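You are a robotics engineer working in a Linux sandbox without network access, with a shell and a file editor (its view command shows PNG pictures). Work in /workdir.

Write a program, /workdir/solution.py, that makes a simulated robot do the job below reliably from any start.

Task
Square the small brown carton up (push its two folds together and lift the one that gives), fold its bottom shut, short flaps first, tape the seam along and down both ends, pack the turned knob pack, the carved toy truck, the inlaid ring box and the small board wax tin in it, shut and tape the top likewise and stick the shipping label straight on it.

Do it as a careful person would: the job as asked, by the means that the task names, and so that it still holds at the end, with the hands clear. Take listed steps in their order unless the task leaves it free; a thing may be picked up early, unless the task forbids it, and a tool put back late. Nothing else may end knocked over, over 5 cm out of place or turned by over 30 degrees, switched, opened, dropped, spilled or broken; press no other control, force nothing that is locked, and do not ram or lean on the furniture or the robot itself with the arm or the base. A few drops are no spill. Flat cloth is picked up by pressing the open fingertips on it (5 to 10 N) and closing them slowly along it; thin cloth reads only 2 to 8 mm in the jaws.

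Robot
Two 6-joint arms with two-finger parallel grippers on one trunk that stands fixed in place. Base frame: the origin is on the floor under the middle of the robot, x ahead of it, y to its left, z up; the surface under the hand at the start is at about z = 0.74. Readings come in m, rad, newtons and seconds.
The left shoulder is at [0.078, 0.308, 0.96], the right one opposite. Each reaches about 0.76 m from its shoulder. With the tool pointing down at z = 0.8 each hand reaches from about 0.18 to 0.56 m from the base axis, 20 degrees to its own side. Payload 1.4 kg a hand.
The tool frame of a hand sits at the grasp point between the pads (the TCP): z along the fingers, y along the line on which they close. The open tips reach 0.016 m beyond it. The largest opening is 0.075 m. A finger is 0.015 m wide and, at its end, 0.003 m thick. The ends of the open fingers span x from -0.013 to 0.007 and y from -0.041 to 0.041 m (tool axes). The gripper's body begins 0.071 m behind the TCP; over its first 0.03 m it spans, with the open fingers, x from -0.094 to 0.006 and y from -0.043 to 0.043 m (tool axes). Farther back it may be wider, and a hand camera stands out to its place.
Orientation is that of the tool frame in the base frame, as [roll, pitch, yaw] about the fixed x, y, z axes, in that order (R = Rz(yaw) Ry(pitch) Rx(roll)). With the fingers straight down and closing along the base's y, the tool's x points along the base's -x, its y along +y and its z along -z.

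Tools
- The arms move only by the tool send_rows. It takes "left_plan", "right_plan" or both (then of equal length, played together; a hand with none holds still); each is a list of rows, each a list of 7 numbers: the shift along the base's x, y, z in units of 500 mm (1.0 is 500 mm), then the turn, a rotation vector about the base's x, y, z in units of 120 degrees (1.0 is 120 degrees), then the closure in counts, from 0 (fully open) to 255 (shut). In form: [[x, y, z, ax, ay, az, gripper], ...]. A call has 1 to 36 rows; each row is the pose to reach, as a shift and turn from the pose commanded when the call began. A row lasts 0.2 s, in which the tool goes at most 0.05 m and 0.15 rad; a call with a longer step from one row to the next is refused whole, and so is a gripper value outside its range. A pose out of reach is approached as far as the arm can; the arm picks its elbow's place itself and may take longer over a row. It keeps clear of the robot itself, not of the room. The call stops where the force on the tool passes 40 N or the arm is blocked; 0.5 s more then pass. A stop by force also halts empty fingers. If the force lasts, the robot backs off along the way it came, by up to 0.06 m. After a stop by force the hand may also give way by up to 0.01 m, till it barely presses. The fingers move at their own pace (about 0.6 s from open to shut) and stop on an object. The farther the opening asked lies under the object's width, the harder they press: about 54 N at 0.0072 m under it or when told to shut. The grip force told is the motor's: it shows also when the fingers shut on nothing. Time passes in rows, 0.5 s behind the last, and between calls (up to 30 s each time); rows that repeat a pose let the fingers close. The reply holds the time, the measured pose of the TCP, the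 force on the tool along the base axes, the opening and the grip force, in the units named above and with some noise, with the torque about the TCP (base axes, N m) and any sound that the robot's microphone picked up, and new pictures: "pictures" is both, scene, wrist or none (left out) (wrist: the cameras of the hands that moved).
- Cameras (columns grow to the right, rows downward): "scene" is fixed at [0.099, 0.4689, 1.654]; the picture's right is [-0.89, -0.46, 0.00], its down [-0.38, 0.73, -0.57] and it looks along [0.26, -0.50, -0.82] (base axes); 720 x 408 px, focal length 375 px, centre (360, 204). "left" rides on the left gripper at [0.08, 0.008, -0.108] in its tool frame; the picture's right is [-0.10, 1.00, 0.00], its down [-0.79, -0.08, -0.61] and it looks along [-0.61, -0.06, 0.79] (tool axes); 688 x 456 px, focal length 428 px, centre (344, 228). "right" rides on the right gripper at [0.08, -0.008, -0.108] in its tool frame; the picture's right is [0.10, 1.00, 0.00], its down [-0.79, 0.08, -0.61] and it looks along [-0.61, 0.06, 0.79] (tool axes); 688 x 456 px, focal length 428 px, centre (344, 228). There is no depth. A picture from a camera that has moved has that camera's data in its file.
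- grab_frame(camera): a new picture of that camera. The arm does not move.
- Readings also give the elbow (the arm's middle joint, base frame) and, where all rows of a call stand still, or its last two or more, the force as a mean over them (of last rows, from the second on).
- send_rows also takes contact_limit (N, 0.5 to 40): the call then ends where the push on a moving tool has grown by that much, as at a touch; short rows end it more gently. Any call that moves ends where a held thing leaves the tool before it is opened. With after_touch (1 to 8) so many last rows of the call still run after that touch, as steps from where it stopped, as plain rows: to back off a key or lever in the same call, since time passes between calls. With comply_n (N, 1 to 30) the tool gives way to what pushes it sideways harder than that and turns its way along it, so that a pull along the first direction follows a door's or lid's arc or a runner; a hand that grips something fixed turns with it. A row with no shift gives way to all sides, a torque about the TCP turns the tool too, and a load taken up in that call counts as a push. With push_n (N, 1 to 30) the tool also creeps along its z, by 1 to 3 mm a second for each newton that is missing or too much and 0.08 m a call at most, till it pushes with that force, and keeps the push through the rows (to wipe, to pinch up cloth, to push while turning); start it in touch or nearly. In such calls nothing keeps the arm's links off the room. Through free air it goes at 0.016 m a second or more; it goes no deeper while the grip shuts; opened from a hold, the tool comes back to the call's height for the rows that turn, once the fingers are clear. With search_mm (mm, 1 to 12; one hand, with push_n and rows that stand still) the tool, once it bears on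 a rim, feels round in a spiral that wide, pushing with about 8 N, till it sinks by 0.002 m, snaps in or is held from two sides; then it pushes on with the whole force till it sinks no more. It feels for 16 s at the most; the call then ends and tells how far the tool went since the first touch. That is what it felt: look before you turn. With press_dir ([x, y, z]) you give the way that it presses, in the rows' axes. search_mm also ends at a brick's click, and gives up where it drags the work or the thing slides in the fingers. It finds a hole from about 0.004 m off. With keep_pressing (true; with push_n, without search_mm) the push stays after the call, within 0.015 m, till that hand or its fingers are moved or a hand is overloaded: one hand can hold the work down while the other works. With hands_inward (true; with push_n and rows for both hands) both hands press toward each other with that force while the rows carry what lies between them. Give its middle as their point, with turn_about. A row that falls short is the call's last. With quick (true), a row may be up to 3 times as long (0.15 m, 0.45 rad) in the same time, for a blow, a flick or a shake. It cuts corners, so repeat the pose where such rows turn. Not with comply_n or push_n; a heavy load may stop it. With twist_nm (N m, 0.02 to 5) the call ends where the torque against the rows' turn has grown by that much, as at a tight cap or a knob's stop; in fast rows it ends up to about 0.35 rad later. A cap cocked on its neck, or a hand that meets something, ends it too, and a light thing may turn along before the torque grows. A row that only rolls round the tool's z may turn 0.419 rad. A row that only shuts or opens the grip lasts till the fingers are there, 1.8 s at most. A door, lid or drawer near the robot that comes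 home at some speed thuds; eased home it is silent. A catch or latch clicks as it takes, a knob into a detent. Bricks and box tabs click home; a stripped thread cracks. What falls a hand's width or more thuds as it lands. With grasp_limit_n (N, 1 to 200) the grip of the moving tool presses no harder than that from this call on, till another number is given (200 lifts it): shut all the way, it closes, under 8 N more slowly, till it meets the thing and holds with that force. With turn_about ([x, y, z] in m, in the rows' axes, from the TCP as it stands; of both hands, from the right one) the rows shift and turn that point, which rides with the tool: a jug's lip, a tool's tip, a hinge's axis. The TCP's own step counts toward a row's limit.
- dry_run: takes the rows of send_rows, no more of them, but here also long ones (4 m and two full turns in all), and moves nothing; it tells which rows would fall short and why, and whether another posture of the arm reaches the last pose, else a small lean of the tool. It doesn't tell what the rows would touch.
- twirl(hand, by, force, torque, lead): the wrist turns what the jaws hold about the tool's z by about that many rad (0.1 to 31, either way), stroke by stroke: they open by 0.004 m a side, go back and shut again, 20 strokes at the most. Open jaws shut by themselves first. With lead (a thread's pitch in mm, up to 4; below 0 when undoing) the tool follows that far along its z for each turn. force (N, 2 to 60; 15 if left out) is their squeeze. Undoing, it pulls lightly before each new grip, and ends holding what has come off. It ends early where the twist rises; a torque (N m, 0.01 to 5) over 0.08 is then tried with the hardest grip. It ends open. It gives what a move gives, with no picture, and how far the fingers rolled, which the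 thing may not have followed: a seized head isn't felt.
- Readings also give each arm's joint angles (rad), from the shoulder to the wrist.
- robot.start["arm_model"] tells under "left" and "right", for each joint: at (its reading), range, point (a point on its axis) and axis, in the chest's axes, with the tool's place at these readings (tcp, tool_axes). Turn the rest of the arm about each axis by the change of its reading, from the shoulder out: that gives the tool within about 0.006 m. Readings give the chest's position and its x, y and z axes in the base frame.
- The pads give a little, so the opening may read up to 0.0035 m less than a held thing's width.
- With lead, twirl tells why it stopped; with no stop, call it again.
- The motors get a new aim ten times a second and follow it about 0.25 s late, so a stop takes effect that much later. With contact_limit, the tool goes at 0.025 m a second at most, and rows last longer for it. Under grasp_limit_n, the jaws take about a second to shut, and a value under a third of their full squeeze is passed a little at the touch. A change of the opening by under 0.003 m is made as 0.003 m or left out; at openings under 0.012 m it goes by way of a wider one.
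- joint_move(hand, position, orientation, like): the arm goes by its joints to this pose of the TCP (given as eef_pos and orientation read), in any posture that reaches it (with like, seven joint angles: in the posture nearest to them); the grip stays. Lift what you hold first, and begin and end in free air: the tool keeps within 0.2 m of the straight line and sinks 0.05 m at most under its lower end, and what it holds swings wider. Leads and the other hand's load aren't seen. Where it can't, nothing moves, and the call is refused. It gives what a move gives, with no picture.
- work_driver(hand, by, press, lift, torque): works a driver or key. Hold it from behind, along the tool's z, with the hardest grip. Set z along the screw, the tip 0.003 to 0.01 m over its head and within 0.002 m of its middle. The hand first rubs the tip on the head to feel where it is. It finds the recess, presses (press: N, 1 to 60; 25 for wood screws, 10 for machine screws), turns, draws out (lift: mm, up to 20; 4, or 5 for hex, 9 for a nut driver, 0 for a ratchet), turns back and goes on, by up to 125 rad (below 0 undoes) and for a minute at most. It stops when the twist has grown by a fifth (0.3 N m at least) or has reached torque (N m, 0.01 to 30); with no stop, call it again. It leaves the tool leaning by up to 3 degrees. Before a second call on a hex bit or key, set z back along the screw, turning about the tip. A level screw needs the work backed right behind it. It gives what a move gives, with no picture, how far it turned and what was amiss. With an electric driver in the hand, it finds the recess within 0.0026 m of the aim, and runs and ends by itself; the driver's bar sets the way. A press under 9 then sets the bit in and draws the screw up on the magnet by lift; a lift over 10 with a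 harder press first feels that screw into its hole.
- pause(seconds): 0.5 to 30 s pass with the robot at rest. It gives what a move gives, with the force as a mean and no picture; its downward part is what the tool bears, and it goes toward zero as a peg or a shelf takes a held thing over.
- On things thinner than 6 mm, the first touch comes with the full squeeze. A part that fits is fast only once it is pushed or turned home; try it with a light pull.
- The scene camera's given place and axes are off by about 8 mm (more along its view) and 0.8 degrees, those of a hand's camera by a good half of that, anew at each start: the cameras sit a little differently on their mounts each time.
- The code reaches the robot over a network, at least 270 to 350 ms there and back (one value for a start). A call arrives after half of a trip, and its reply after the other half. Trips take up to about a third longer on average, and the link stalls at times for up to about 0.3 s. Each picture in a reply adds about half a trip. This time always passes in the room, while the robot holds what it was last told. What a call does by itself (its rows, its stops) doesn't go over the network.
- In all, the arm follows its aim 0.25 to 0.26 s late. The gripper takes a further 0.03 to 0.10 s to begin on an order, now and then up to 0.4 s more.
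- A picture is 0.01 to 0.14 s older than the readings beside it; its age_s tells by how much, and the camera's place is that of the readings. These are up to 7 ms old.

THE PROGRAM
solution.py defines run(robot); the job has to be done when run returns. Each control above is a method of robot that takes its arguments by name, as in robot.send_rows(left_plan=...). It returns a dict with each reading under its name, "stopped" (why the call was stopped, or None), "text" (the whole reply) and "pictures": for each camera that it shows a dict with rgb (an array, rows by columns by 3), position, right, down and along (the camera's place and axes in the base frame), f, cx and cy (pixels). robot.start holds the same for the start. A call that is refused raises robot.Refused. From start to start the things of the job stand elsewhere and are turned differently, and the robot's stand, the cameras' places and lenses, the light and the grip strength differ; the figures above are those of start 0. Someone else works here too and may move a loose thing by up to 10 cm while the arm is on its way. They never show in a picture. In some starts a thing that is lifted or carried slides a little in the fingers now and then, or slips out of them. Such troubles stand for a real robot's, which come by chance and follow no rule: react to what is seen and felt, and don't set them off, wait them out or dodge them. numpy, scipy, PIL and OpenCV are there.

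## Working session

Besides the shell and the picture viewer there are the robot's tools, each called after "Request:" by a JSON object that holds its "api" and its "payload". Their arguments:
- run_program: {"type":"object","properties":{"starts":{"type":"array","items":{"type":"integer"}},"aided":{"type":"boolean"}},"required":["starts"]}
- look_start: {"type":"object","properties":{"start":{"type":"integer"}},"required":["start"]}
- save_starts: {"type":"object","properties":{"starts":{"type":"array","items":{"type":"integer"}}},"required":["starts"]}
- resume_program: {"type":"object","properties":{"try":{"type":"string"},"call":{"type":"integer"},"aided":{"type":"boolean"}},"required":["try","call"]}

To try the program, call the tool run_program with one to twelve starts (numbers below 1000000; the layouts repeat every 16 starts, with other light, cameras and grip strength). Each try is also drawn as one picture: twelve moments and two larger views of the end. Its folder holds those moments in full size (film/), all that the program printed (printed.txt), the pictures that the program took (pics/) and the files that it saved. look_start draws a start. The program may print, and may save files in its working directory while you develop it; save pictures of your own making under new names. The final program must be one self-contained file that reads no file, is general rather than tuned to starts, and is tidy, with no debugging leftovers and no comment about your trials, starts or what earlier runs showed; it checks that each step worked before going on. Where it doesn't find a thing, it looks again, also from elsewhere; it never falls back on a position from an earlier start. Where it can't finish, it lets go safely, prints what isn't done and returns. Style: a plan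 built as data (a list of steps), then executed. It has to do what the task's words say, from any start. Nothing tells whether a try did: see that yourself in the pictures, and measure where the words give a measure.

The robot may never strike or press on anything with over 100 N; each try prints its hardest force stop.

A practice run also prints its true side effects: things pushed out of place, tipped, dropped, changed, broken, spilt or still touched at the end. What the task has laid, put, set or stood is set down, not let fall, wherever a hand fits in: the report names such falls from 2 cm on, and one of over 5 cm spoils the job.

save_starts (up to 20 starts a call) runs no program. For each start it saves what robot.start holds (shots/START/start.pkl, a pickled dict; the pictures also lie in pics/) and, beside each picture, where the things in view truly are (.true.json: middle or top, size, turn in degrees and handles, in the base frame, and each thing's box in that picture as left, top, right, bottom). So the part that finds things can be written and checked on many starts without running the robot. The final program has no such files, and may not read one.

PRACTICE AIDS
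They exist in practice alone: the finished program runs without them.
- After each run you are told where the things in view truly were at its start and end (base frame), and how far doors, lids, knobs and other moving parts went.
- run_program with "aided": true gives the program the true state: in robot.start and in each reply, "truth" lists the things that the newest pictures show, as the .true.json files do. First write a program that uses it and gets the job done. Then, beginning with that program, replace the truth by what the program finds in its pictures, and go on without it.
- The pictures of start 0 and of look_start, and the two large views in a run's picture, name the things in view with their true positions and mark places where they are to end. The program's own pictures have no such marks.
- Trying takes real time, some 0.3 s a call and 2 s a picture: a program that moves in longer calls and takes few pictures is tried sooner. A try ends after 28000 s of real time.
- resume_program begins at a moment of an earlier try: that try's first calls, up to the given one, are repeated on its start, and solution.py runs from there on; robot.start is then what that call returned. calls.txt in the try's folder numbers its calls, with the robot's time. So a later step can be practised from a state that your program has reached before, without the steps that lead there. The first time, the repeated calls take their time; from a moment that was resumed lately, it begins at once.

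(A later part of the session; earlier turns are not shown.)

Request:
{"api": "run_program", "payload": {"starts": [0,2,6,7,8,9,10,12,14,15], "aided": true}}

```text
start 0: the program ran to its end; ended at 291 s after 116 calls; force stops 0; side effects: none; picture: runs/104_start0/film.png
truly, at the start (base frame, m): small brown carton middle [0.506, -0.221, 0.742], turned -89.0 degrees; turned knob pack middle [0.447, 0.208, 0.758], turned -175.0 degrees; small brown carton inside top [0.461, -0.222, 0.818], turned -89.0 degrees; carved toy truck middle [0.492, 0.017, 0.759], turned 97.0 degrees; inlaid ring box middle [0.363, -0.055, 0.759], turned -13.0 degrees; small board wax tin middle [0.323, 0.085, 0.755], turned -37.0 degrees; shipping label middle [0.594, 0.043, 0.815], turned -102.0 degrees; small brown carton left bottom flap middle [0.42, -0.188, 0.748], turned to 0.0 degrees (shut 90.0, open 0.0); small brown carton front bottom flap middle [0.417, -0.223, 0.742], turned to 0.0 degrees (shut 90.0, open 0.0); small brown carton left wall middle [0.505, -0.186, 0.748], turned to 2.0 degrees (shut 90.0, open 0.0); small brown carton back bottom flap middle [0.42, -0.373, 0.751], turned to 0.0 degrees (shut 90.0, open 0.0); small brown carton back wall middle [0.509, -0.371, 0.751], turned to 178.0 degrees (shut 90.0, open 0.0); small brown carton left top flap middle [0.59, -0.184, 0.748], turned to 0.0 degrees (shut 90.0, open 0.0); small brown carton front top flap middle [0.595, -0.219, 0.742], turned to 0.0 degrees (shut 90.0, open 0.0); small brown carton back top flap middle [0.598, -0.369, 0.751], turned to 0.0 degrees (shut 90.0, open 0.0); label feeder middle [0.619, 0.038, 0.777], turned -102.0 degrees
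truly, at the end (base frame, m): small brown carton middle [0.506, -0.22, 0.742], turned -89.0 degrees; turned knob pack middle [0.447, 0.208, 0.758], turned -175.0 degrees; small brown carton inside top [0.461, -0.221, 0.818], turned -89.0 degrees; carved toy truck middle [0.492, 0.017, 0.759], turned 97.0 degrees; inlaid ring box middle [0.363, -0.055, 0.759], turned -13.0 degrees; small board wax tin middle [0.323, 0.085, 0.755], turned -37.0 degrees; shipping label middle [0.594, 0.043, 0.815], turned -102.0 degrees; red tape gun middle [0.444, -0.605, 0.789], turned 158.0 degrees; small brown carton back bottom flap middle [0.42, -0.372, 0.751], turned to 0.4 degrees (shut 90.0, open 0.0); small brown carton right bottom flap middle [0.425, -0.407, 0.744], turned to 0.0 degrees (shut 90.0, open 0.0); small brown carton back wall middle [0.509, -0.37, 0.751], turned to 178.0 degrees (shut 90.0, open 0.0); small brown carton front bottom flap middle [0.417, -0.222, 0.742], turned to 0.4 degrees (shut 90.0, open 0.0); small brown carton left bottom flap middle [0.42, -0.187, 0.748], turned to 0.0 degrees (shut 90.0, open 0.0); small brown carton back top flap middle [0.598, -0.368, 0.751], turned to 0.2 degrees (shut 90.0, open 0.0); small brown carton left wall middle [0.505, -0.185, 0.748], turned to 2.0 degrees (shut 90.0, open 0.0)
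truly, parts that move: small brown carton left bottom flap turns from 90 (shut) to 0 (open) degrees: 0 at the start, 0 to 0 on the way, 0 at the end; small brown carton front bottom flap turns from 90 (shut) to 0 (open) degrees: 0 at the start, 0 to 0.4 on the way, 0.4 at the end; small brown carton left wall turns from 90 (shut) to 0 (open) degrees: 2 at the start, 2 to 2 on the way, 2 at the end; small brown carton back bottom flap turns from 90 (shut) to 0 (open) degrees: 0 at the start, 0 to 0.4 on the way, 0.4 at the end; small brown carton back wall turns from 90 (shut) to 0 (open) degrees: 178 at the start, 178 to 178 on the way, 178 at the end; small brown carton left top flap turns from 90 (shut) to 0 (open) degrees: 0 at the start, 0 to 0.4 on the way, 0.4 at the end; small brown carton front top flap turns from 90 (shut) to 0 (open) degrees: 0 at the start, 0 to 0 on the way, 0 at the end; small brown carton back top flap turns from 90 (shut) to 0 (open) degrees: 0 at the start, 0 to 0.2 on the way, 0.2 at the end
FAILED 1 drop #116: the fallen gun is out of reach

start 2: the program ran to its end; ended at 232 s after 94 calls; force stops 0; side effects: none; picture: runs/104_start2/film.png
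truly, at the start (base frame, m): small brown carton middle [0.523, -0.255, 0.742], turned -116.0 degrees; turned knob pack middle [0.403, 0.207, 0.758], turned 122.0 degrees; small brown carton inside top [0.483, -0.236, 0.818], turned -116.0 degrees; carved toy truck middle [0.49, 0.038, 0.759], turned -88.0 degrees; inlaid ring box middle [0.458, -0.061, 0.759], turned 90.0 degrees; small board wax tin middle [0.343, -0.04, 0.755], turned 71.0 degrees; shipping label middle [0.638, 0.081, 0.815], turned -111.0 degrees; small brown carton front bottom flap middle [0.443, -0.217, 0.742], turned to 0.0 degrees (shut 90.0, open 0.0); small brown carton left bottom flap middle [0.462, -0.187, 0.748], turned to 0.0 degrees (shut 90.0, open 0.0); small brown carton back bottom flap middle [0.378, -0.352, 0.751], turned to 0.0 degrees (shut 90.0, open 0.0); small brown carton left wall middle [0.538, -0.224, 0.748], turned to 2.0 degrees (shut 90.0, open 0.0); small brown carton back wall middle [0.458, -0.39, 0.751], turned to 178.0 degrees (shut 90.0, open 0.0); small brown carton left top flap middle [0.615, -0.26, 0.748], turned to 0.0 degrees (shut 90.0, open 0.0); small brown carton front top flap middle [0.603, -0.294, 0.742], turned to 0.0 degrees (shut 90.0, open 0.0); small brown carton back top flap middle [0.538, -0.429, 0.751], turned to 0.0 degrees (shut 90.0, open 0.0)
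truly, at the end (base frame, m): small brown carton middle [0.523, -0.255, 0.742], turned -116.0 degrees; turned knob pack middle [0.403, 0.207, 0.758], turned 122.0 degrees; small brown carton inside top [0.483, -0.236, 0.818], turned -116.0 degrees; carved toy truck middle [0.49, 0.038, 0.759], turned -88.0 degrees; inlaid ring box middle [0.458, -0.061, 0.759], turned 90.0 degrees; small board wax tin middle [0.343, -0.04, 0.755], turned 71.0 degrees; shipping label middle [0.638, 0.081, 0.815], turned -111.0 degrees; small brown carton right bottom flap middle [0.367, -0.385, 0.744], turned to 0.2 degrees (shut 90.0, open 0.0); small brown carton back bottom flap middle [0.378, -0.351, 0.751], turned to 0.1 degrees (shut 90.0, open 0.0); small brown carton right wall middle [0.443, -0.422, 0.744], turned to 2.0 degrees (shut 90.0, open 0.0); small brown carton back wall middle [0.458, -0.39, 0.751], turned to 178.0 degrees (shut 90.0, open 0.0); red tape gun middle [0.455, -0.675, 0.767], turned -168.0 degrees; small brown carton back top flap middle [0.538, -0.429, 0.751], turned to 0.3 degrees (shut 90.0, open 0.0); small brown carton front bottom flap middle [0.443, -0.216, 0.742], turned to 0.1 degrees (shut 90.0, open 0.0); small brown carton left bottom flap middle [0.462, -0.187, 0.748], turned to 0.3 degrees (shut 90.0, open 0.0); small brown carton left wall middle [0.539, -0.223, 0.748], turned to 2.0 degrees (shut 90.0, open 0.0)
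truly, parts that move: small brown carton front bottom flap turns from 90 (shut) to 0 (open) degrees: 0 at the start, 0 to 0.1 on the way, 0.1 at the end; small brown carton left bottom flap turns from 90 (shut) to 0 (open) degrees: 0 at the start, 0 to 0.3 on the way, 0.3 at the end; small brown carton back bottom flap turns from 90 (shut) to 0 (open) degrees: 0 at the start, 0 to 0.1 on the way, 0.1 at the end; small brown carton left wall turns from 90 (shut) to 0 (open) degrees: 2 at the start, 2 to 2 on the way, 2 at the end; small brown carton back wall turns from 90 (shut) to 0 (open) degrees: 178 at the start, 178 to 178 on the way, 178 at the end; small brown carton left top flap turns from 90 (shut) to 0 (open) degrees: 0 at the start, 0 to 0.3 on the way, 0.3 at the end; small brown carton front top flap turns from 90 (shut) to 0 (open) degrees: 0 at the start, 0 to 0.1 on the way, 0.1 at the end; small brown carton back top flap turns from 90 (shut) to 0 (open) degrees: 0 at the start, 0 to 0.3 on the way, 0.3 at the end
FAILED 1 drop #94: the fallen gun is out of reach

start 6: the program ran to its end; ended at 223 s after 94 calls; force stops 0; side effects: none; picture: runs/104_start6/film.png
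truly, at the start (base frame, m): small brown carton middle [0.414, -0.129, 0.742], turned -28.0 degrees; turned knob pack middle [0.58, 0.222, 0.758], turned -155.0 degrees; small brown carton inside top [0.393, -0.168, 0.818], turned -28.0 degrees; carved toy truck middle [0.362, 0.194, 0.759], turned -80.0 degrees; inlaid ring box middle [0.465, 0.209, 0.759], turned 36.0 degrees; small board wax tin middle [0.345, 0.081, 0.755], turned -18.0 degrees; shipping label middle [0.529, 0.071, 0.815], turned -108.0 degrees; small brown carton left bottom flap middle [0.343, -0.188, 0.748], turned to 0.0 degrees (shut 90.0, open 0.0); small brown carton left wall middle [0.383, -0.113, 0.748], turned to 2.0 degrees (shut 90.0, open 0.0); small brown carton front bottom flap middle [0.373, -0.208, 0.742], turned to 0.0 degrees (shut 90.0, open 0.0); small brown carton left top flap middle [0.422, -0.037, 0.748], turned to 0.0 degrees (shut 90.0, open 0.0); small brown carton front top flap middle [0.455, -0.05, 0.742], turned to 0.0 degrees (shut 90.0, open 0.0); small brown carton back bottom flap middle [0.506, -0.277, 0.751], turned to 0.0 degrees (shut 90.0, open 0.0); small brown carton back wall middle [0.547, -0.198, 0.751], turned to 178.0 degrees (shut 90.0, open 0.0); small brown carton back top flap middle [0.588, -0.119, 0.751], turned to 0.0 degrees (shut 90.0, open 0.0); label feeder middle [0.554, 0.063, 0.777], turned -108.0 degrees
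truly, at the end (base frame, m): turned knob pack middle [0.58, 0.222, 0.758], turned -155.0 degrees; small brown carton inside top [0.393, -0.168, 0.818], turned -28.0 degrees; carved toy truck middle [0.362, 0.194, 0.759], turned -80.0 degrees; inlaid ring box middle [0.465, 0.209, 0.759], turned 36.0 degrees; small board wax tin middle [0.345, 0.081, 0.755], turned -18.0 degrees; shipping label middle [0.529, 0.071, 0.815], turned -108.0 degrees; small brown carton front bottom flap middle [0.373, -0.208, 0.742], turned to 0.0 degrees (shut 90.0, open 0.0); small brown carton left bottom flap middle [0.343, -0.188, 0.748], turned to 0.0 degrees (shut 90.0, open 0.0); small brown carton back bottom flap middle [0.506, -0.277, 0.751], turned to 0.0 degrees (shut 90.0, open 0.0); small brown carton right bottom flap middle [0.539, -0.29, 0.744], turned to -0.0 degrees (shut 90.0, open 0.0); small brown carton left wall middle [0.383, -0.113, 0.748], turned to 2.0 degrees (shut 90.0, open 0.0); small brown carton back wall middle [0.547, -0.198, 0.751], turned to 178.0 degrees (shut 90.0, open 0.0)
truly, parts that move: small brown carton left bottom flap turns from 90 (shut) to 0 (open) degrees: 0 at the start, 0 to 0 on the way, 0 at the end; small brown carton left wall turns from 90 (shut) to 0 (open) degrees: 2 at the start, 2 to 2 on the way, 2 at the end; small brown carton front bottom flap turns from 90 (shut) to 0 (open) degrees: 0 at the start, 0 to 0 on the way, 0 at the end; small brown carton left top flap turns from 90 (shut) to 0 (open) degrees: 0 at the start, 0 to 0 on the way, 0 at the end; small brown carton front top flap turns from 90 (shut) to 0 (open) degrees: 0 at the start, 0 to 0 on the way, 0 at the end; small brown carton back bottom flap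 turns from 90 (shut) to 0 (open) degrees: 0 at the start, 0 to 0 on the way, 0 at the end; small brown carton back wall turns from 90 (shut) to 0 (open) degrees: 178 at the start, 178 to 178 on the way, 178 at the end; small brown carton back top flap turns from 90 (shut) to 0 (open) degrees: 0 at the start, 0 to 0 on the way, 0 at the end
FAILED 1 drop #94: the gun is not to be seen

start 7: the program ran to its end; ended at 188 s after 82 calls; force stops 0; side effects: none; picture: runs/104_start7/film.png
truly, at the start (base frame, m): small brown carton middle [0.423, -0.136, 0.742], turned -75.0 degrees; turned knob pack middle [0.542, 0.285, 0.758], turned -17.0 degrees; small brown carton inside top [0.38, -0.148, 0.818], turned -75.0 degrees; carved toy truck middle [0.421, 0.213, 0.759], turned -109.0 degrees; inlaid ring box middle [0.456, 0.074, 0.759], turned -75.0 degrees; small board wax tin middle [0.356, 0.052, 0.755], turned -132.0 degrees; shipping label middle [0.64, 0.112, 0.815], turned -67.0 degrees; small brown carton left bottom flap middle [0.332, -0.125, 0.748], turned to 0.0 degrees (shut 90.0, open 0.0); small brown carton front bottom flap middle [0.338, -0.16, 0.742], turned to 0.0 degrees (shut 90.0, open 0.0); small brown carton left wall middle [0.414, -0.102, 0.748], turned to 2.0 degrees (shut 90.0, open 0.0); small brown carton back bottom flap middle [0.378, -0.304, 0.751], turned to 0.0 degrees (shut 90.0, open 0.0); small brown carton left top flap middle [0.496, -0.079, 0.748], turned to 0.0 degrees (shut 90.0, open 0.0); small brown carton front top flap middle [0.509, -0.112, 0.742], turned to 0.0 degrees (shut 90.0, open 0.0); small brown carton back wall middle [0.463, -0.28, 0.751], turned to 178.0 degrees (shut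 90.0, open 0.0); small brown carton back top flap middle [0.549, -0.257, 0.751], turned to 0.0 degrees (shut 90.0, open 0.0)
truly, at the end (base frame, m): turned knob pack middle [0.542, 0.285, 0.758], turned -17.0 degrees; small brown carton inside top [0.38, -0.148, 0.818], turned -75.0 degrees; carved toy truck middle [0.421, 0.213, 0.759], turned -109.0 degrees; inlaid ring box middle [0.456, 0.074, 0.759], turned -75.0 degrees; small board wax tin middle [0.356, 0.052, 0.755], turned -132.0 degrees; shipping label middle [0.64, 0.112, 0.815], turned -67.0 degrees; red tape gun middle [0.699, -0.641, 0.769], turned 160.0 degrees; small brown carton back top flap middle [0.549, -0.257, 0.751], turned to 0.0 degrees (shut 90.0, open 0.0); small brown carton back wall middle [0.463, -0.28, 0.751], turned to 178.0 degrees (shut 90.0, open 0.0); small brown carton back bottom flap middle [0.378, -0.304, 0.751], turned to 0.0 degrees (shut 90.0, open 0.0)
truly, parts that move: small brown carton left bottom flap turns from 90 (shut) to 0 (open) degrees: 0 at the start, 0 to 0 on the way, 0 at the end; small brown carton front bottom flap turns from 90 (shut) to 0 (open) degrees: 0 at the start, 0 to 0 on the way, 0 at the end; small brown carton left wall turns from 90 (shut) to 0 (open) degrees: 2 at the start, 2 to 2 on the way, 2 at the end; small brown carton back bottom flap turns from 90 (shut) to 0 (open) degrees: 0 at the start, 0 to 0 on the way, 0 at the end; small brown carton left top flap turns from 90 (shut) to 0 (open) degrees: 0 at the start, 0 to 0 on the way, 0 at the end; small brown carton front top flap turns from 90 (shut) to 0 (open) degrees: 0 at the start, 0 to 0 on the way, 0 at the end; small brown carton back wall turns from 90 (shut) to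 0 (open) degrees: 178 at the start, 178 to 178 on the way, 178 at the end; small brown carton back top flap turns from 90 (shut) to 0 (open) degrees: 0 at the start, 0 to 0 on the way, 0 at the end
FAILED 2 drop #82: there is no way to move the gun

start 8: the program ran to its end; ended at 225 s after 99 calls; force stops 0; side effects: none; picture: runs/104_start8/film.png
truly, at the start (base frame, m): turned knob pack middle [0.491, 0.068, 0.758], turned -153.0 degrees; small brown carton inside top [0.437, -0.109, 0.818], turned -98.0 degrees; carved toy truck middle [0.386, 0.133, 0.759], turned -110.0 degrees; inlaid ring box middle [0.56, 0.164, 0.759], turned 139.0 degrees; small board wax tin middle [0.309, -0.029, 0.755], turned -174.0 degrees; shipping label middle [0.639, 0.031, 0.815], turned -102.0 degrees; small brown carton back bottom flap middle [0.373, -0.251, 0.751], turned to 0.0 degrees (shut 90.0, open 0.0); small brown carton front bottom flap middle [0.394, -0.103, 0.742], turned to 0.0 degrees (shut 90.0, open 0.0); small brown carton left bottom flap middle [0.402, -0.069, 0.748], turned to 0.0 degrees (shut 90.0, open 0.0); small brown carton back wall middle [0.461, -0.264, 0.751], turned to 178.0 degrees (shut 90.0, open 0.0); small brown carton left wall middle [0.486, -0.08, 0.748], turned to 2.0 degrees (shut 90.0, open 0.0); small brown carton back top flap middle [0.549, -0.276, 0.751], turned to 0.0 degrees (shut 90.0, open 0.0); small brown carton front top flap middle [0.569, -0.128, 0.742], turned to 0.0 degrees (shut 90.0, open 0.0); small brown carton left top flap middle [0.57, -0.092, 0.748], turned to 0.0 degrees (shut 90.0, open 0.0); label feeder middle [0.665, 0.026, 0.777], turned -102.0 degrees
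truly, at the end (base frame, m): small brown carton middle [0.482, -0.115, 0.742], turned -98.0 degrees; turned knob pack middle [0.491, 0.068, 0.758], turned -153.0 degrees; small brown carton inside top [0.437, -0.109, 0.818], turned -98.0 degrees; carved toy truck middle [0.386, 0.133, 0.759], turned -110.0 degrees; inlaid ring box middle [0.56, 0.164, 0.759], turned 139.0 degrees; small board wax tin middle [0.309, -0.029, 0.755], turned -174.0 degrees; shipping label middle [0.639, 0.031, 0.815], turned -102.0 degrees; small brown carton right bottom flap middle [0.372, -0.287, 0.744], turned to -0.0 degrees (shut 90.0, open 0.0); small brown carton back bottom flap middle [0.373, -0.251, 0.751], turned to 0.0 degrees (shut 90.0, open 0.0); small brown carton right wall middle [0.456, -0.299, 0.744], turned to 2.0 degrees (shut 90.0, open 0.0); small brown carton back wall middle [0.461, -0.264, 0.751], turned to 178.0 degrees (shut 90.0, open 0.0); small brown carton right top flap middle [0.54, -0.31, 0.744], turned to -0.0 degrees (shut 90.0, open 0.0); small brown carton back top flap middle [0.549, -0.276, 0.751], turned to 0.0 degrees (shut 90.0, open 0.0); small brown carton front bottom flap middle [0.394, -0.103, 0.742], turned to 0.0 degrees (shut 90.0, open 0.0)
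truly, parts that move: small brown carton back bottom flap turns from 90 (shut) to 0 (open) degrees: 0 at the start, 0 to 0 on the way, 0 at the end; small brown carton front bottom flap turns from 90 (shut) to 0 (open) degrees: 0 at the start, 0 to 0 on the way, 0 at the end; small brown carton left bottom flap turns from 90 (shut) to 0 (open) degrees: 0 at the start, 0 to 0 on the way, 0 at the end; small brown carton back wall turns from 90 (shut) to 0 (open) degrees: 178 at the start, 178 to 178 on the way, 178 at the end; small brown carton left wall turns from 90 (shut) to 0 (open) degrees: 2 at the start, 2 to 2 on the way, 2 at the end; small brown carton back top flap turns from 90 (shut) to 0 (open) degrees: 0 at the start, 0 to 0 on the way, 0 at the end; small brown carton front top flap turns from 90 (shut) to 0 (open) degrees: 0 at the start, 0 to 0 on the way, 0 at the end; small brown carton left top flap turns from 90 (shut) to 0 (open) degrees: 0 at the start, 0 to 0 on the way, 0 at the end
FAILED 1 drop #99: the fallen gun is out of reach

start 9: the program ran to its end; ended at 239 s after 100 calls; force stops 0; side effects: none; picture: runs/104_start9/film.png
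truly, at the start (base frame, m): small brown carton middle [0.464, -0.133, 0.742], turned -95.0 degrees; turned knob pack middle [0.32, 0.332, 0.758], turned -18.0 degrees; small brown carton inside top [0.419, -0.129, 0.818], turned -95.0 degrees; carved toy truck middle [0.323, 0.158, 0.759], turned -51.0 degrees; inlaid ring box middle [0.426, 0.146, 0.759], turned -104.0 degrees; small board wax tin middle [0.573, 0.263, 0.755], turned -50.0 degrees; shipping label middle [0.575, 0.106, 0.815], turned -115.0 degrees; small brown carton left bottom flap middle [0.382, -0.091, 0.748], turned to 0.0 degrees (shut 90.0, open 0.0); small brown carton front bottom flap middle [0.375, -0.125, 0.742], turned to 0.0 degrees (shut 90.0, open 0.0); small brown carton left wall middle [0.467, -0.098, 0.748], turned to 2.0 degrees (shut 90.0, open 0.0); small brown carton back bottom flap middle [0.362, -0.274, 0.751], turned to 0.0 degrees (shut 90.0, open 0.0); small brown carton left top flap middle [0.552, -0.106, 0.748], turned to 0.0 degrees (shut 90.0, open 0.0); small brown carton back wall middle [0.45, -0.283, 0.751], turned to 178.0 degrees (shut 90.0, open 0.0); small brown carton front top flap middle [0.552, -0.141, 0.742], turned to 0.0 degrees (shut 90.0, open 0.0); label feeder middle [0.599, 0.095, 0.777], turned -115.0 degrees; small brown carton back top flap middle [0.538, -0.291, 0.751], turned to 0.0 degrees (shut 90.0, open 0.0)
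truly, at the end (base frame, m): small brown carton middle [0.464, -0.133, 0.742], turned -95.0 degrees; turned knob pack middle [0.32, 0.332, 0.758], turned -18.0 degrees; small brown carton inside top [0.419, -0.129, 0.818], turned -95.0 degrees; carved toy truck middle [0.323, 0.158, 0.759], turned -51.0 degrees; inlaid ring box middle [0.426, 0.146, 0.759], turned -104.0 degrees; small board wax tin middle [0.573, 0.263, 0.755], turned -50.0 degrees; shipping label middle [0.575, 0.106, 0.815], turned -115.0 degrees; small brown carton right bottom flap middle [0.362, -0.31, 0.744], turned to -0.0 degrees (shut 90.0, open 0.0); small brown carton back bottom flap middle [0.362, -0.274, 0.751], turned to 0.0 degrees (shut 90.0, open 0.0); small brown carton right wall middle [0.447, -0.318, 0.744], turned to 2.0 degrees (shut 90.0, open 0.0); small brown carton back wall middle [0.45, -0.283, 0.751], turned to 178.0 degrees (shut 90.0, open 0.0); red tape gun middle [0.406, -0.72, 0.789], turned 82.0 degrees; small brown carton back top flap middle [0.538, -0.291, 0.751], turned to 0.0 degrees (shut 90.0, open 0.0); small brown carton front bottom flap middle [0.375, -0.125, 0.742], turned to 0.0 degrees (shut 90.0, open 0.0); small brown carton left bottom flap middle [0.382, -0.091, 0.748], turned to 0.0 degrees (shut 90.0, open 0.0)
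truly, parts that move: small brown carton left bottom flap turns from 90 (shut) to 0 (open) degrees: 0 at the start, 0 to 0 on the way, 0 at the end; small brown carton front bottom flap turns from 90 (shut) to 0 (open) degrees: 0 at the start, 0 to 0 on the way, 0 at the end; small brown carton left wall turns from 90 (shut) to 0 (open) degrees: 2 at the start, 2 to 2 on the way, 2 at the end; small brown carton back bottom flap turns from 90 (shut) to 0 (open) degrees: 0 at the start, 0 to 0 on the way, 0 at the end; small brown carton left top flap turns from 90 (shut) to 0 (open) degrees: 0 at the start, 0 to 0 on the way, 0 at the end; small brown carton back wall turns from 90 (shut) to 0 (open) degrees: 178 at the start, 178 to 178 on the way, 178 at the end; small brown carton front top flap turns from 90 (shut) to 0 (open) degrees: 0 at the start, 0 to 0 on the way, 0 at the end; small brown carton back top flap turns from 90 (shut) to 0 (open) degrees: 0 at the start, 0 to 0 on the way, 0 at the end
FAILED 1 drop #100: the fallen gun is out of reach

start 10: the program ran to its end; ended at 470 s after 197 calls; force stops 0; side effects: none; picture: runs/104_start10/film.png
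truly, at the start (base frame, m): small brown carton middle [0.448, -0.163, 0.742], turned 2.0 degrees; turned knob pack middle [0.471, 0.086, 0.758], turned -10.0 degrees; small brown carton inside top [0.45, -0.208, 0.818], turned 2.0 degrees; carved toy truck middle [0.35, 0.192, 0.759], turned -113.0 degrees; inlaid ring box middle [0.432, 0.17, 0.759], turned 179.0 degrees; small board wax tin middle [0.433, 0.332, 0.755], turned -27.0 degrees; shipping label middle [0.592, 0.081, 0.815], turned -125.0 degrees; small brown carton left wall middle [0.413, -0.165, 0.748], turned to 2.0 degrees (shut 90.0, open 0.0); small brown carton left top flap middle [0.409, -0.08, 0.748], turned to 0.0 degrees (shut 90.0, open 0.0); small brown carton left bottom flap middle [0.416, -0.249, 0.748], turned to 0.0 degrees (shut 90.0, open 0.0); small brown carton front top flap middle [0.444, -0.074, 0.742], turned to 0.0 degrees (shut 90.0, open 0.0); small brown carton front bottom flap middle [0.451, -0.252, 0.742], turned to 0.0 degrees (shut 90.0, open 0.0); label feeder middle [0.613, 0.066, 0.777], turned -125.0 degrees; red tape gun middle [0.459, -0.375, 0.769], turned 2.0 degrees; small brown carton back wall middle [0.597, -0.157, 0.751], turned to 178.0 degrees (shut 90.0, open 0.0); small brown carton back top flap middle [0.594, -0.068, 0.751], turned to 0.0 degrees (shut 90.0, open 0.0)
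truly, at the end (base frame, m): small brown carton middle [0.448, -0.163, 0.742], turned 2.0 degrees; turned knob pack middle [0.471, 0.086, 0.758], turned -10.0 degrees; carved toy truck middle [0.35, 0.192, 0.759], turned -113.0 degrees; inlaid ring box middle [0.432, 0.17, 0.759], turned 179.0 degrees; small board wax tin middle [0.433, 0.332, 0.755], turned -27.0 degrees; shipping label middle [0.592, 0.081, 0.815], turned -125.0 degrees; red tape gun middle [0.709, -0.59, 0.769], turned 131.0 degrees
truly, parts that move: small brown carton left wall turns from 90 (shut) to 0 (open) degrees: 2 at the start, 2 to 2 on the way, 2 at the end; small brown carton left top flap turns from 90 (shut) to 0 (open) degrees: 0 at the start, 0 to 0 on the way, 0 at the end; small brown carton left bottom flap turns from 90 (shut) to 0 (open) degrees: 0 at the start, 0 to 0 on the way, 0 at the end; small brown carton front top flap turns from 90 (shut) to 0 (open) degrees: 0 at the start, 0 to 0 on the way, 0 at the end; small brown carton front bottom flap turns from 90 (shut) to 0 (open) degrees: 0 at the start, 0 to 0 on the way, 0 at the end; small brown carton back wall turns from 90 (shut) to 0 (open) degrees: 178 at the start, 178 to 178 on the way, 178 at the end; small brown carton back top flap turns from 90 (shut) to 0 (open) degrees: 0 at the start, 0 to 0 on the way, 0 at the end; small brown carton back bottom flap turns from 90 (shut) to 0 (open) degrees: 0 at the start, 0 to 0 on the way, 0 at the end
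FAILED 2 drop #197: there is no way to move the gun

start 12: the program ran to its end; ended at 594 s after 257 calls; force stops 0; side effects: none; picture: runs/104_start12/film.png
truly, at the start (base frame, m): turned knob pack middle [0.512, 0.284, 0.758], turned 112.0 degrees; small brown carton inside top [0.361, -0.237, 0.818], turned -1.0 degrees; carved toy truck middle [0.283, 0.24, 0.759], turned 55.0 degrees; inlaid ring box middle [0.346, 0.079, 0.759], turned -87.0 degrees; small board wax tin middle [0.411, 0.236, 0.755], turned -77.0 degrees; shipping label middle [0.503, 0.093, 0.815], turned -118.0 degrees; small brown carton left top flap middle [0.328, -0.107, 0.748], turned to 0.0 degrees (shut 90.0, open 0.0); small brown carton left wall middle [0.327, -0.192, 0.748], turned to 2.0 degrees (shut 90.0, open 0.0); small brown carton front top flap middle [0.363, -0.104, 0.742], turned to 0.0 degrees (shut 90.0, open 0.0); small brown carton left bottom flap middle [0.326, -0.277, 0.748], turned to 0.0 degrees (shut 90.0, open 0.0); small brown carton front bottom flap middle [0.361, -0.282, 0.742], turned to 0.0 degrees (shut 90.0, open 0.0); small brown carton back top flap middle [0.513, -0.106, 0.751], turned to 0.0 degrees (shut 90.0, open 0.0); small brown carton back wall middle [0.512, -0.195, 0.751], turned to 178.0 degrees (shut 90.0, open 0.0); small brown carton back bottom flap middle [0.511, -0.284, 0.751], turned to 0.0 degrees (shut 90.0, open 0.0); label feeder middle [0.526, 0.081, 0.777], turned -118.0 degrees; red tape gun middle [0.429, -0.498, 0.769], turned 14.0 degrees
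truly, at the end (base frame, m): turned knob pack middle [0.512, 0.284, 0.758], turned 112.0 degrees; small brown carton inside top [0.362, -0.234, 0.819], turned 1.0 degrees; carved toy truck middle [0.283, 0.24, 0.759], turned 55.0 degrees; inlaid ring box middle [0.346, 0.079, 0.759], turned -87.0 degrees; small board wax tin middle [0.411, 0.236, 0.755], turned -77.0 degrees; shipping label middle [0.503, 0.093, 0.815], turned -118.0 degrees; small brown carton left bottom flap middle [0.328, -0.275, 0.749], turned to 0.0 degrees (shut 90.0, open 0.0); small brown carton front bottom flap middle [0.363, -0.278, 0.742], turned to 0.0 degrees (shut 90.0, open 0.0); red tape gun middle [0.43, -0.5, 0.769], turned 14.0 degrees; small brown carton left wall middle [0.327, -0.19, 0.748], turned to 2.0 degrees (shut 90.0, open 0.0); small brown carton back bottom flap middle [0.513, -0.277, 0.751], turned to 0.8 degrees (shut 90.0, open 0.0); small brown carton back wall middle [0.512, -0.188, 0.751], turned to 178.0 degrees (shut 90.0, open 0.0); small brown carton left top flap middle [0.326, -0.105, 0.748], turned to 0.0 degrees (shut 90.0, open 0.0); small brown carton front top flap middle [0.361, -0.1, 0.742], turned to 0.1 degrees (shut 90.0, open 0.0); small brown carton back top flap middle [0.511, -0.099, 0.751], turned to 0.0 degrees (shut 90.0, open 0.0); carton leaflet middle [0.74, -0.284, 0.873], turned -86.0 degrees
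truly, parts that move: small brown carton left top flap turns from 90 (shut) to 0 (open) degrees: 0 at the start, 0 to 0 on the way, 0 at the end; small brown carton left wall turns from 90 (shut) to 0 (open) degrees: 2 at the start, 2 to 2 on the way, 2 at the end; small brown carton front top flap turns from 90 (shut) to 0 (open) degrees: 0 at the start, 0 to 0.1 on the way, 0.1 at the end; small brown carton left bottom flap turns from 90 (shut) to 0 (open) degrees: 0 at the start, 0 to 0 on the way, 0 at the end; small brown carton front bottom flap turns from 90 (shut) to 0 (open) degrees: 0 at the start, 0 to 0 on the way, 0 at the end; small brown carton back top flap turns from 90 (shut) to 0 (open) degrees: 0 at the start, 0 to 0 on the way, 0 at the end; small brown carton back wall turns from 90 (shut) to 0 (open) degrees: 178 at the start, 178 to 178 on the way, 178 at the end; small brown carton back bottom flap turns from 90 (shut) to 0 (open) degrees: 0 at the start, 0 to 0.9 on the way, 0.8 at the end
done

start 14: the program ran to its end; ended at 266 s after 112 calls; force stops 0; side effects: none; picture: runs/104_start14/film.png
truly, at the start (base frame, m): small brown carton middle [0.316, -0.078, 0.742], turned -58.0 degrees; turned knob pack middle [0.352, 0.358, 0.758], turned 138.0 degrees; small brown carton inside top [0.278, -0.102, 0.818], turned -58.0 degrees; carved toy truck middle [0.207, 0.358, 0.759], turned -7.0 degrees; inlaid ring box middle [0.36, 0.177, 0.759], turned 94.0 degrees; small board wax tin middle [0.265, 0.121, 0.755], turned 78.0 degrees; shipping label middle [0.497, 0.173, 0.815], turned -102.0 degrees; small brown carton left wall middle [0.298, -0.048, 0.748], turned to 2.0 degrees (shut 90.0,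 open 0.0); small brown carton left bottom flap middle [0.226, -0.093, 0.748], turned to 0.0 degrees (shut 90.0, open 0.0); small brown carton left top flap middle [0.37, -0.004, 0.748], turned to 0.0 degrees (shut 90.0, open 0.0); small brown carton front bottom flap middle [0.241, -0.125, 0.742], turned to 0.0 degrees (shut 90.0, open 0.0); small brown carton front top flap middle [0.392, -0.031, 0.742], turned to 0.0 degrees (shut 90.0, open 0.0); small brown carton back wall middle [0.395, -0.206, 0.751], turned to 178.0 degrees (shut 90.0, open 0.0); small brown carton back bottom flap middle [0.32, -0.252, 0.751], turned to 0.0 degrees (shut 90.0, open 0.0); small brown carton back top flap middle [0.471, -0.159, 0.751], turned to 0.0 degrees (shut 90.0, open 0.0); label feeder middle [0.523, 0.168, 0.777], turned -102.0 degrees
truly, at the end (base frame, m): small brown carton middle [0.316, -0.078, 0.742], turned -58.0 degrees; turned knob pack middle [0.352, 0.358, 0.758], turned 138.0 degrees; small brown carton inside top [0.278, -0.102, 0.818], turned -58.0 degrees; carved toy truck middle [0.207, 0.358, 0.759], turned -7.0 degrees; inlaid ring box middle [0.36, 0.177, 0.759], turned 94.0 degrees; small board wax tin middle [0.265, 0.121, 0.755], turned 78.0 degrees; shipping label middle [0.497, 0.173, 0.815], turned -102.0 degrees; small brown carton back bottom flap middle [0.32, -0.252, 0.751], turned to 0.0 degrees (shut 90.0, open 0.0); red tape gun middle [0.519, -0.644, 0.789], turned 140.0 degrees; small brown carton back wall middle [0.395, -0.206, 0.751], turned to 178.0 degrees (shut 90.0, open 0.0); small brown carton front bottom flap middle [0.241, -0.125, 0.742], turned to 0.0 degrees (shut 90.0, open 0.0); label feeder middle [0.523, 0.168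, 0.777], turned -102.0 degrees; small brown carton back top flap middle [0.471, -0.159, 0.751], turned to 0.0 degrees (shut 90.0, open 0.0); small brown carton left bottom flap middle [0.226, -0.093, 0.748], turned to 0.0 degrees (shut 90.0, open 0.0)
truly, parts that move: small brown carton left wall turns from 90 (shut) to 0 (open) degrees: 2 at the start, 2 to 2 on the way, 2 at the end; small brown carton left bottom flap turns from 90 (shut) to 0 (open) degrees: 0 at the start, 0 to 0 on the way, 0 at the end; small brown carton left top flap turns from 90 (shut) to 0 (open) degrees: 0 at the start, 0 to 0 on the way, 0 at the end; small brown carton front bottom flap turns from 90 (shut) to 0 (open) degrees: 0 at the start, 0 to 0 on the way, 0 at the end; small brown carton front top flap turns from 90 (shut) to 0 (open) degrees: 0 at the start, 0 to 0 on the way, 0 at the end; small brown carton back wall turns from 90 (shut) to 0 (open) degrees: 178 at the start, 178 to 178 on the way, 178 at the end; small brown carton back bottom flap turns from 90 (shut) to 0 (open) degrees: 0 at the start, 0 to 0 on the way, 0 at the end; small brown carton back top flap turns from 90 (shut) to 0 (open) degrees: 0 at the start, 0 to 0 on the way, 0 at the end
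FAILED 1 drop #112: the fallen gun is out of reach

start 15: the program ran to its end; ended at 243 s after 104 calls; force stops 0; side effects: none; picture: runs/104_start15/film.png
truly, at the start (base frame, m): small brown carton middle [0.437, -0.09, 0.742], turned -100.0 degrees; turned knob pack middle [0.485, 0.249, 0.758], turned -161.0 degrees; small brown carton inside top [0.393, -0.082, 0.818], turned -100.0 degrees; carved toy truck middle [0.359, 0.179, 0.759], turned 120.0 degrees; inlaid ring box middle [0.45, 0.106, 0.759], turned -100.0 degrees; small board wax tin middle [0.312, 0.304, 0.755], turned 66.0 degrees; shipping label middle [0.597, 0.139, 0.815], turned -103.0 degrees; small brown carton front bottom flap middle [0.35, -0.075, 0.742], turned to 0.0 degrees (shut 90.0, open 0.0); small brown carton left bottom flap middle [0.359, -0.041, 0.748], turned to 0.0 degrees (shut 90.0, open 0.0); small brown carton back bottom flap middle [0.324, -0.222, 0.751], turned to 0.0 degrees (shut 90.0, open 0.0); small brown carton left wall middle [0.443, -0.055, 0.748], turned to 2.0 degrees (shut 90.0, open 0.0); small brown carton back wall middle [0.412, -0.237, 0.751], turned to 178.0 degrees (shut 90.0, open 0.0); small brown carton front top flap middle [0.525, -0.105, 0.742], turned to 0.0 degrees (shut 90.0, open 0.0); small brown carton left top flap middle [0.527, -0.07, 0.748], turned to 0.0 degrees (shut 90.0, open 0.0); small brown carton back top flap middle [0.499, -0.253, 0.751], turned to 0.0 degrees (shut 90.0, open 0.0); label feeder middle [0.622, 0.133, 0.777], turned -103.0 degrees
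truly, at the end (base frame, m): turned knob pack middle [0.485, 0.249, 0.758], turned -161.0 degrees; small brown carton inside top [0.393, -0.082, 0.818], turned -100.0 degrees; carved toy truck middle [0.359, 0.179, 0.759], turned 120.0 degrees; inlaid ring box middle [0.45, 0.106, 0.759], turned -100.0 degrees; small board wax tin middle [0.312, 0.304, 0.755], turned 66.0 degrees; shipping label middle [0.597, 0.139, 0.815], turned -103.0 degrees; small brown carton right wall middle [0.406, -0.272, 0.744], turned to 2.0 degrees (shut 90.0, open 0.0); small brown carton back bottom flap middle [0.324, -0.222, 0.751], turned to 0.0 degrees (shut 90.0, open 0.0); small brown carton back wall middle [0.412, -0.237, 0.751], turned to 178.0 degrees (shut 90.0, open 0.0); small brown carton right top flap middle [0.489, -0.287, 0.744], turned to -0.0 degrees (shut 90.0, open 0.0); small brown carton back top flap middle [0.499, -0.253, 0.751], turned to 0.0 degrees (shut 90.0, open 0.0); red tape gun middle [0.623, -0.573, 0.789], turned 118.0 degrees; small brown carton front bottom flap middle [0.35, -0.075, 0.742], turned to 0.0 degrees (shut 90.0, open 0.0)
truly, parts that move: small brown carton front bottom flap turns from 90 (shut) to 0 (open) degrees: 0 at the start, 0 to 0 on the way, 0 at the end; small brown carton left bottom flap turns from 90 (shut) to 0 (open) degrees: 0 at the start, 0 to 0 on the way, 0 at the end; small brown carton back bottom flap turns from 90 (shut) to 0 (open) degrees: 0 at the start, 0 to 0 on the way, 0 at the end; small brown carton left wall turns from 90 (shut) to 0 (open) degrees: 2 at the start, 2 to 2 on the way, 2 at the end; small brown carton back wall turns from 90 (shut) to 0 (open) degrees: 178 at the start, 178 to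 178 on the way, 178 at the end; small brown carton front top flap turns from 90 (shut) to 0 (open) degrees: 0 at the start, 0 to 0 on the way, 0 at the end; small brown carton left top flap turns from 90 (shut) to 0 (open) degrees: 0 at the start, 0 to 0 on the way, 0 at the end; small brown carton back top flap turns from 90 (shut) to 0 (open) degrees: 0 at the start, 0 to 0 on the way, 0 at the end
FAILED 1 drop #104: the fallen gun is out of reach
```

```bash
cd /workdir; ls; for d in runs/104_start*; do echo "== $d"; grep -E "dropped at|roll #|after #|Trouble|not done|cost" $d/log.txt | head -12; done
```

```text
__pycache__
bak
fin
pics
runs
shots
solution.py
src
start0
tools
== runs/104_start0
  dropped at [442 -504 832] # 65
  roll #87 [454 -613 158] -90 cost 11.4 11.7 to [401 -560 150]
  roll #114 [454 -616 158] -90 cost 14.4 14.7 to [401 -560 150]
  after # 116 [454 -616 158] ('[444 -605 789]', 158.0, 90)
== runs/104_start10
  dropped at [479 -550 832] # 75
  after # 83 [695 -591 131] ('[709 -590 769]', 131.0, 0)
== runs/104_start12
  dropped at [431 -578 810] # 92
  roll #112 [416 -586 110] -90 cost 5.5 5.8 to [421 -500 -180]
  after # 134 [396 -510 -185] ('[398 -505 769]', 175.0, 0)
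  dropped at [380 -461 817] # 174
  after # 202 [503 -478 115] ('[510 -470 771]', 116.0, 6)
== runs/104_start14
  dropped at [419 -557 803] # 89
  roll #110 [504 -670 124] -90 cost 50.0 50.3 to [429 -508 -120]
  after # 112 [504 -670 124] ('[519 -644 789]', 140.0, 90)
== runs/104_start15
  dropped at [460 -455 873] # 81
  roll #102 [609 -591 136] -90 cost 50.0 50.3 to [425 -520 -60]
  after # 104 [609 -591 136] ('[623 -573 789]', 118.0, 90)
== runs/104_start2
  dropped at [497 -441 874] # 71
  roll #92 [492 -688 190] -90 cost 50.0 50.3 to [353 -560 -60]
  after # 94 [492 -688 190] ('[455 -675 767]', -168.0, 176)
== runs/104_start6
  dropped at [471 -508 875] # 76
  after # 94 [435 -497 0] ('[619 -768 767]', 170.0, 176)
== runs/104_start7
  dropped at [462 -566 823] # 69
  after # 77 [694 -644 158] ('[699 -641 769]', 160.0, 0)
== runs/104_start8
  dropped at [479 -467 867] # 76
  roll #97 [700 -651 164] 180 cost 50.0 50.7 to [413 -560 -90]
  after # 99 [700 -651 164] ('[715 -622 767]', 163.0, 176)
== runs/104_start9
  dropped at [444 -558 834] # 77
  roll #98 [402 -733 80] -90 cost 50.0 50.4 to [429 -544 -60]
  after # 100 [402 -733 80] ('[406 -720 789]', 82.0, 90)
```

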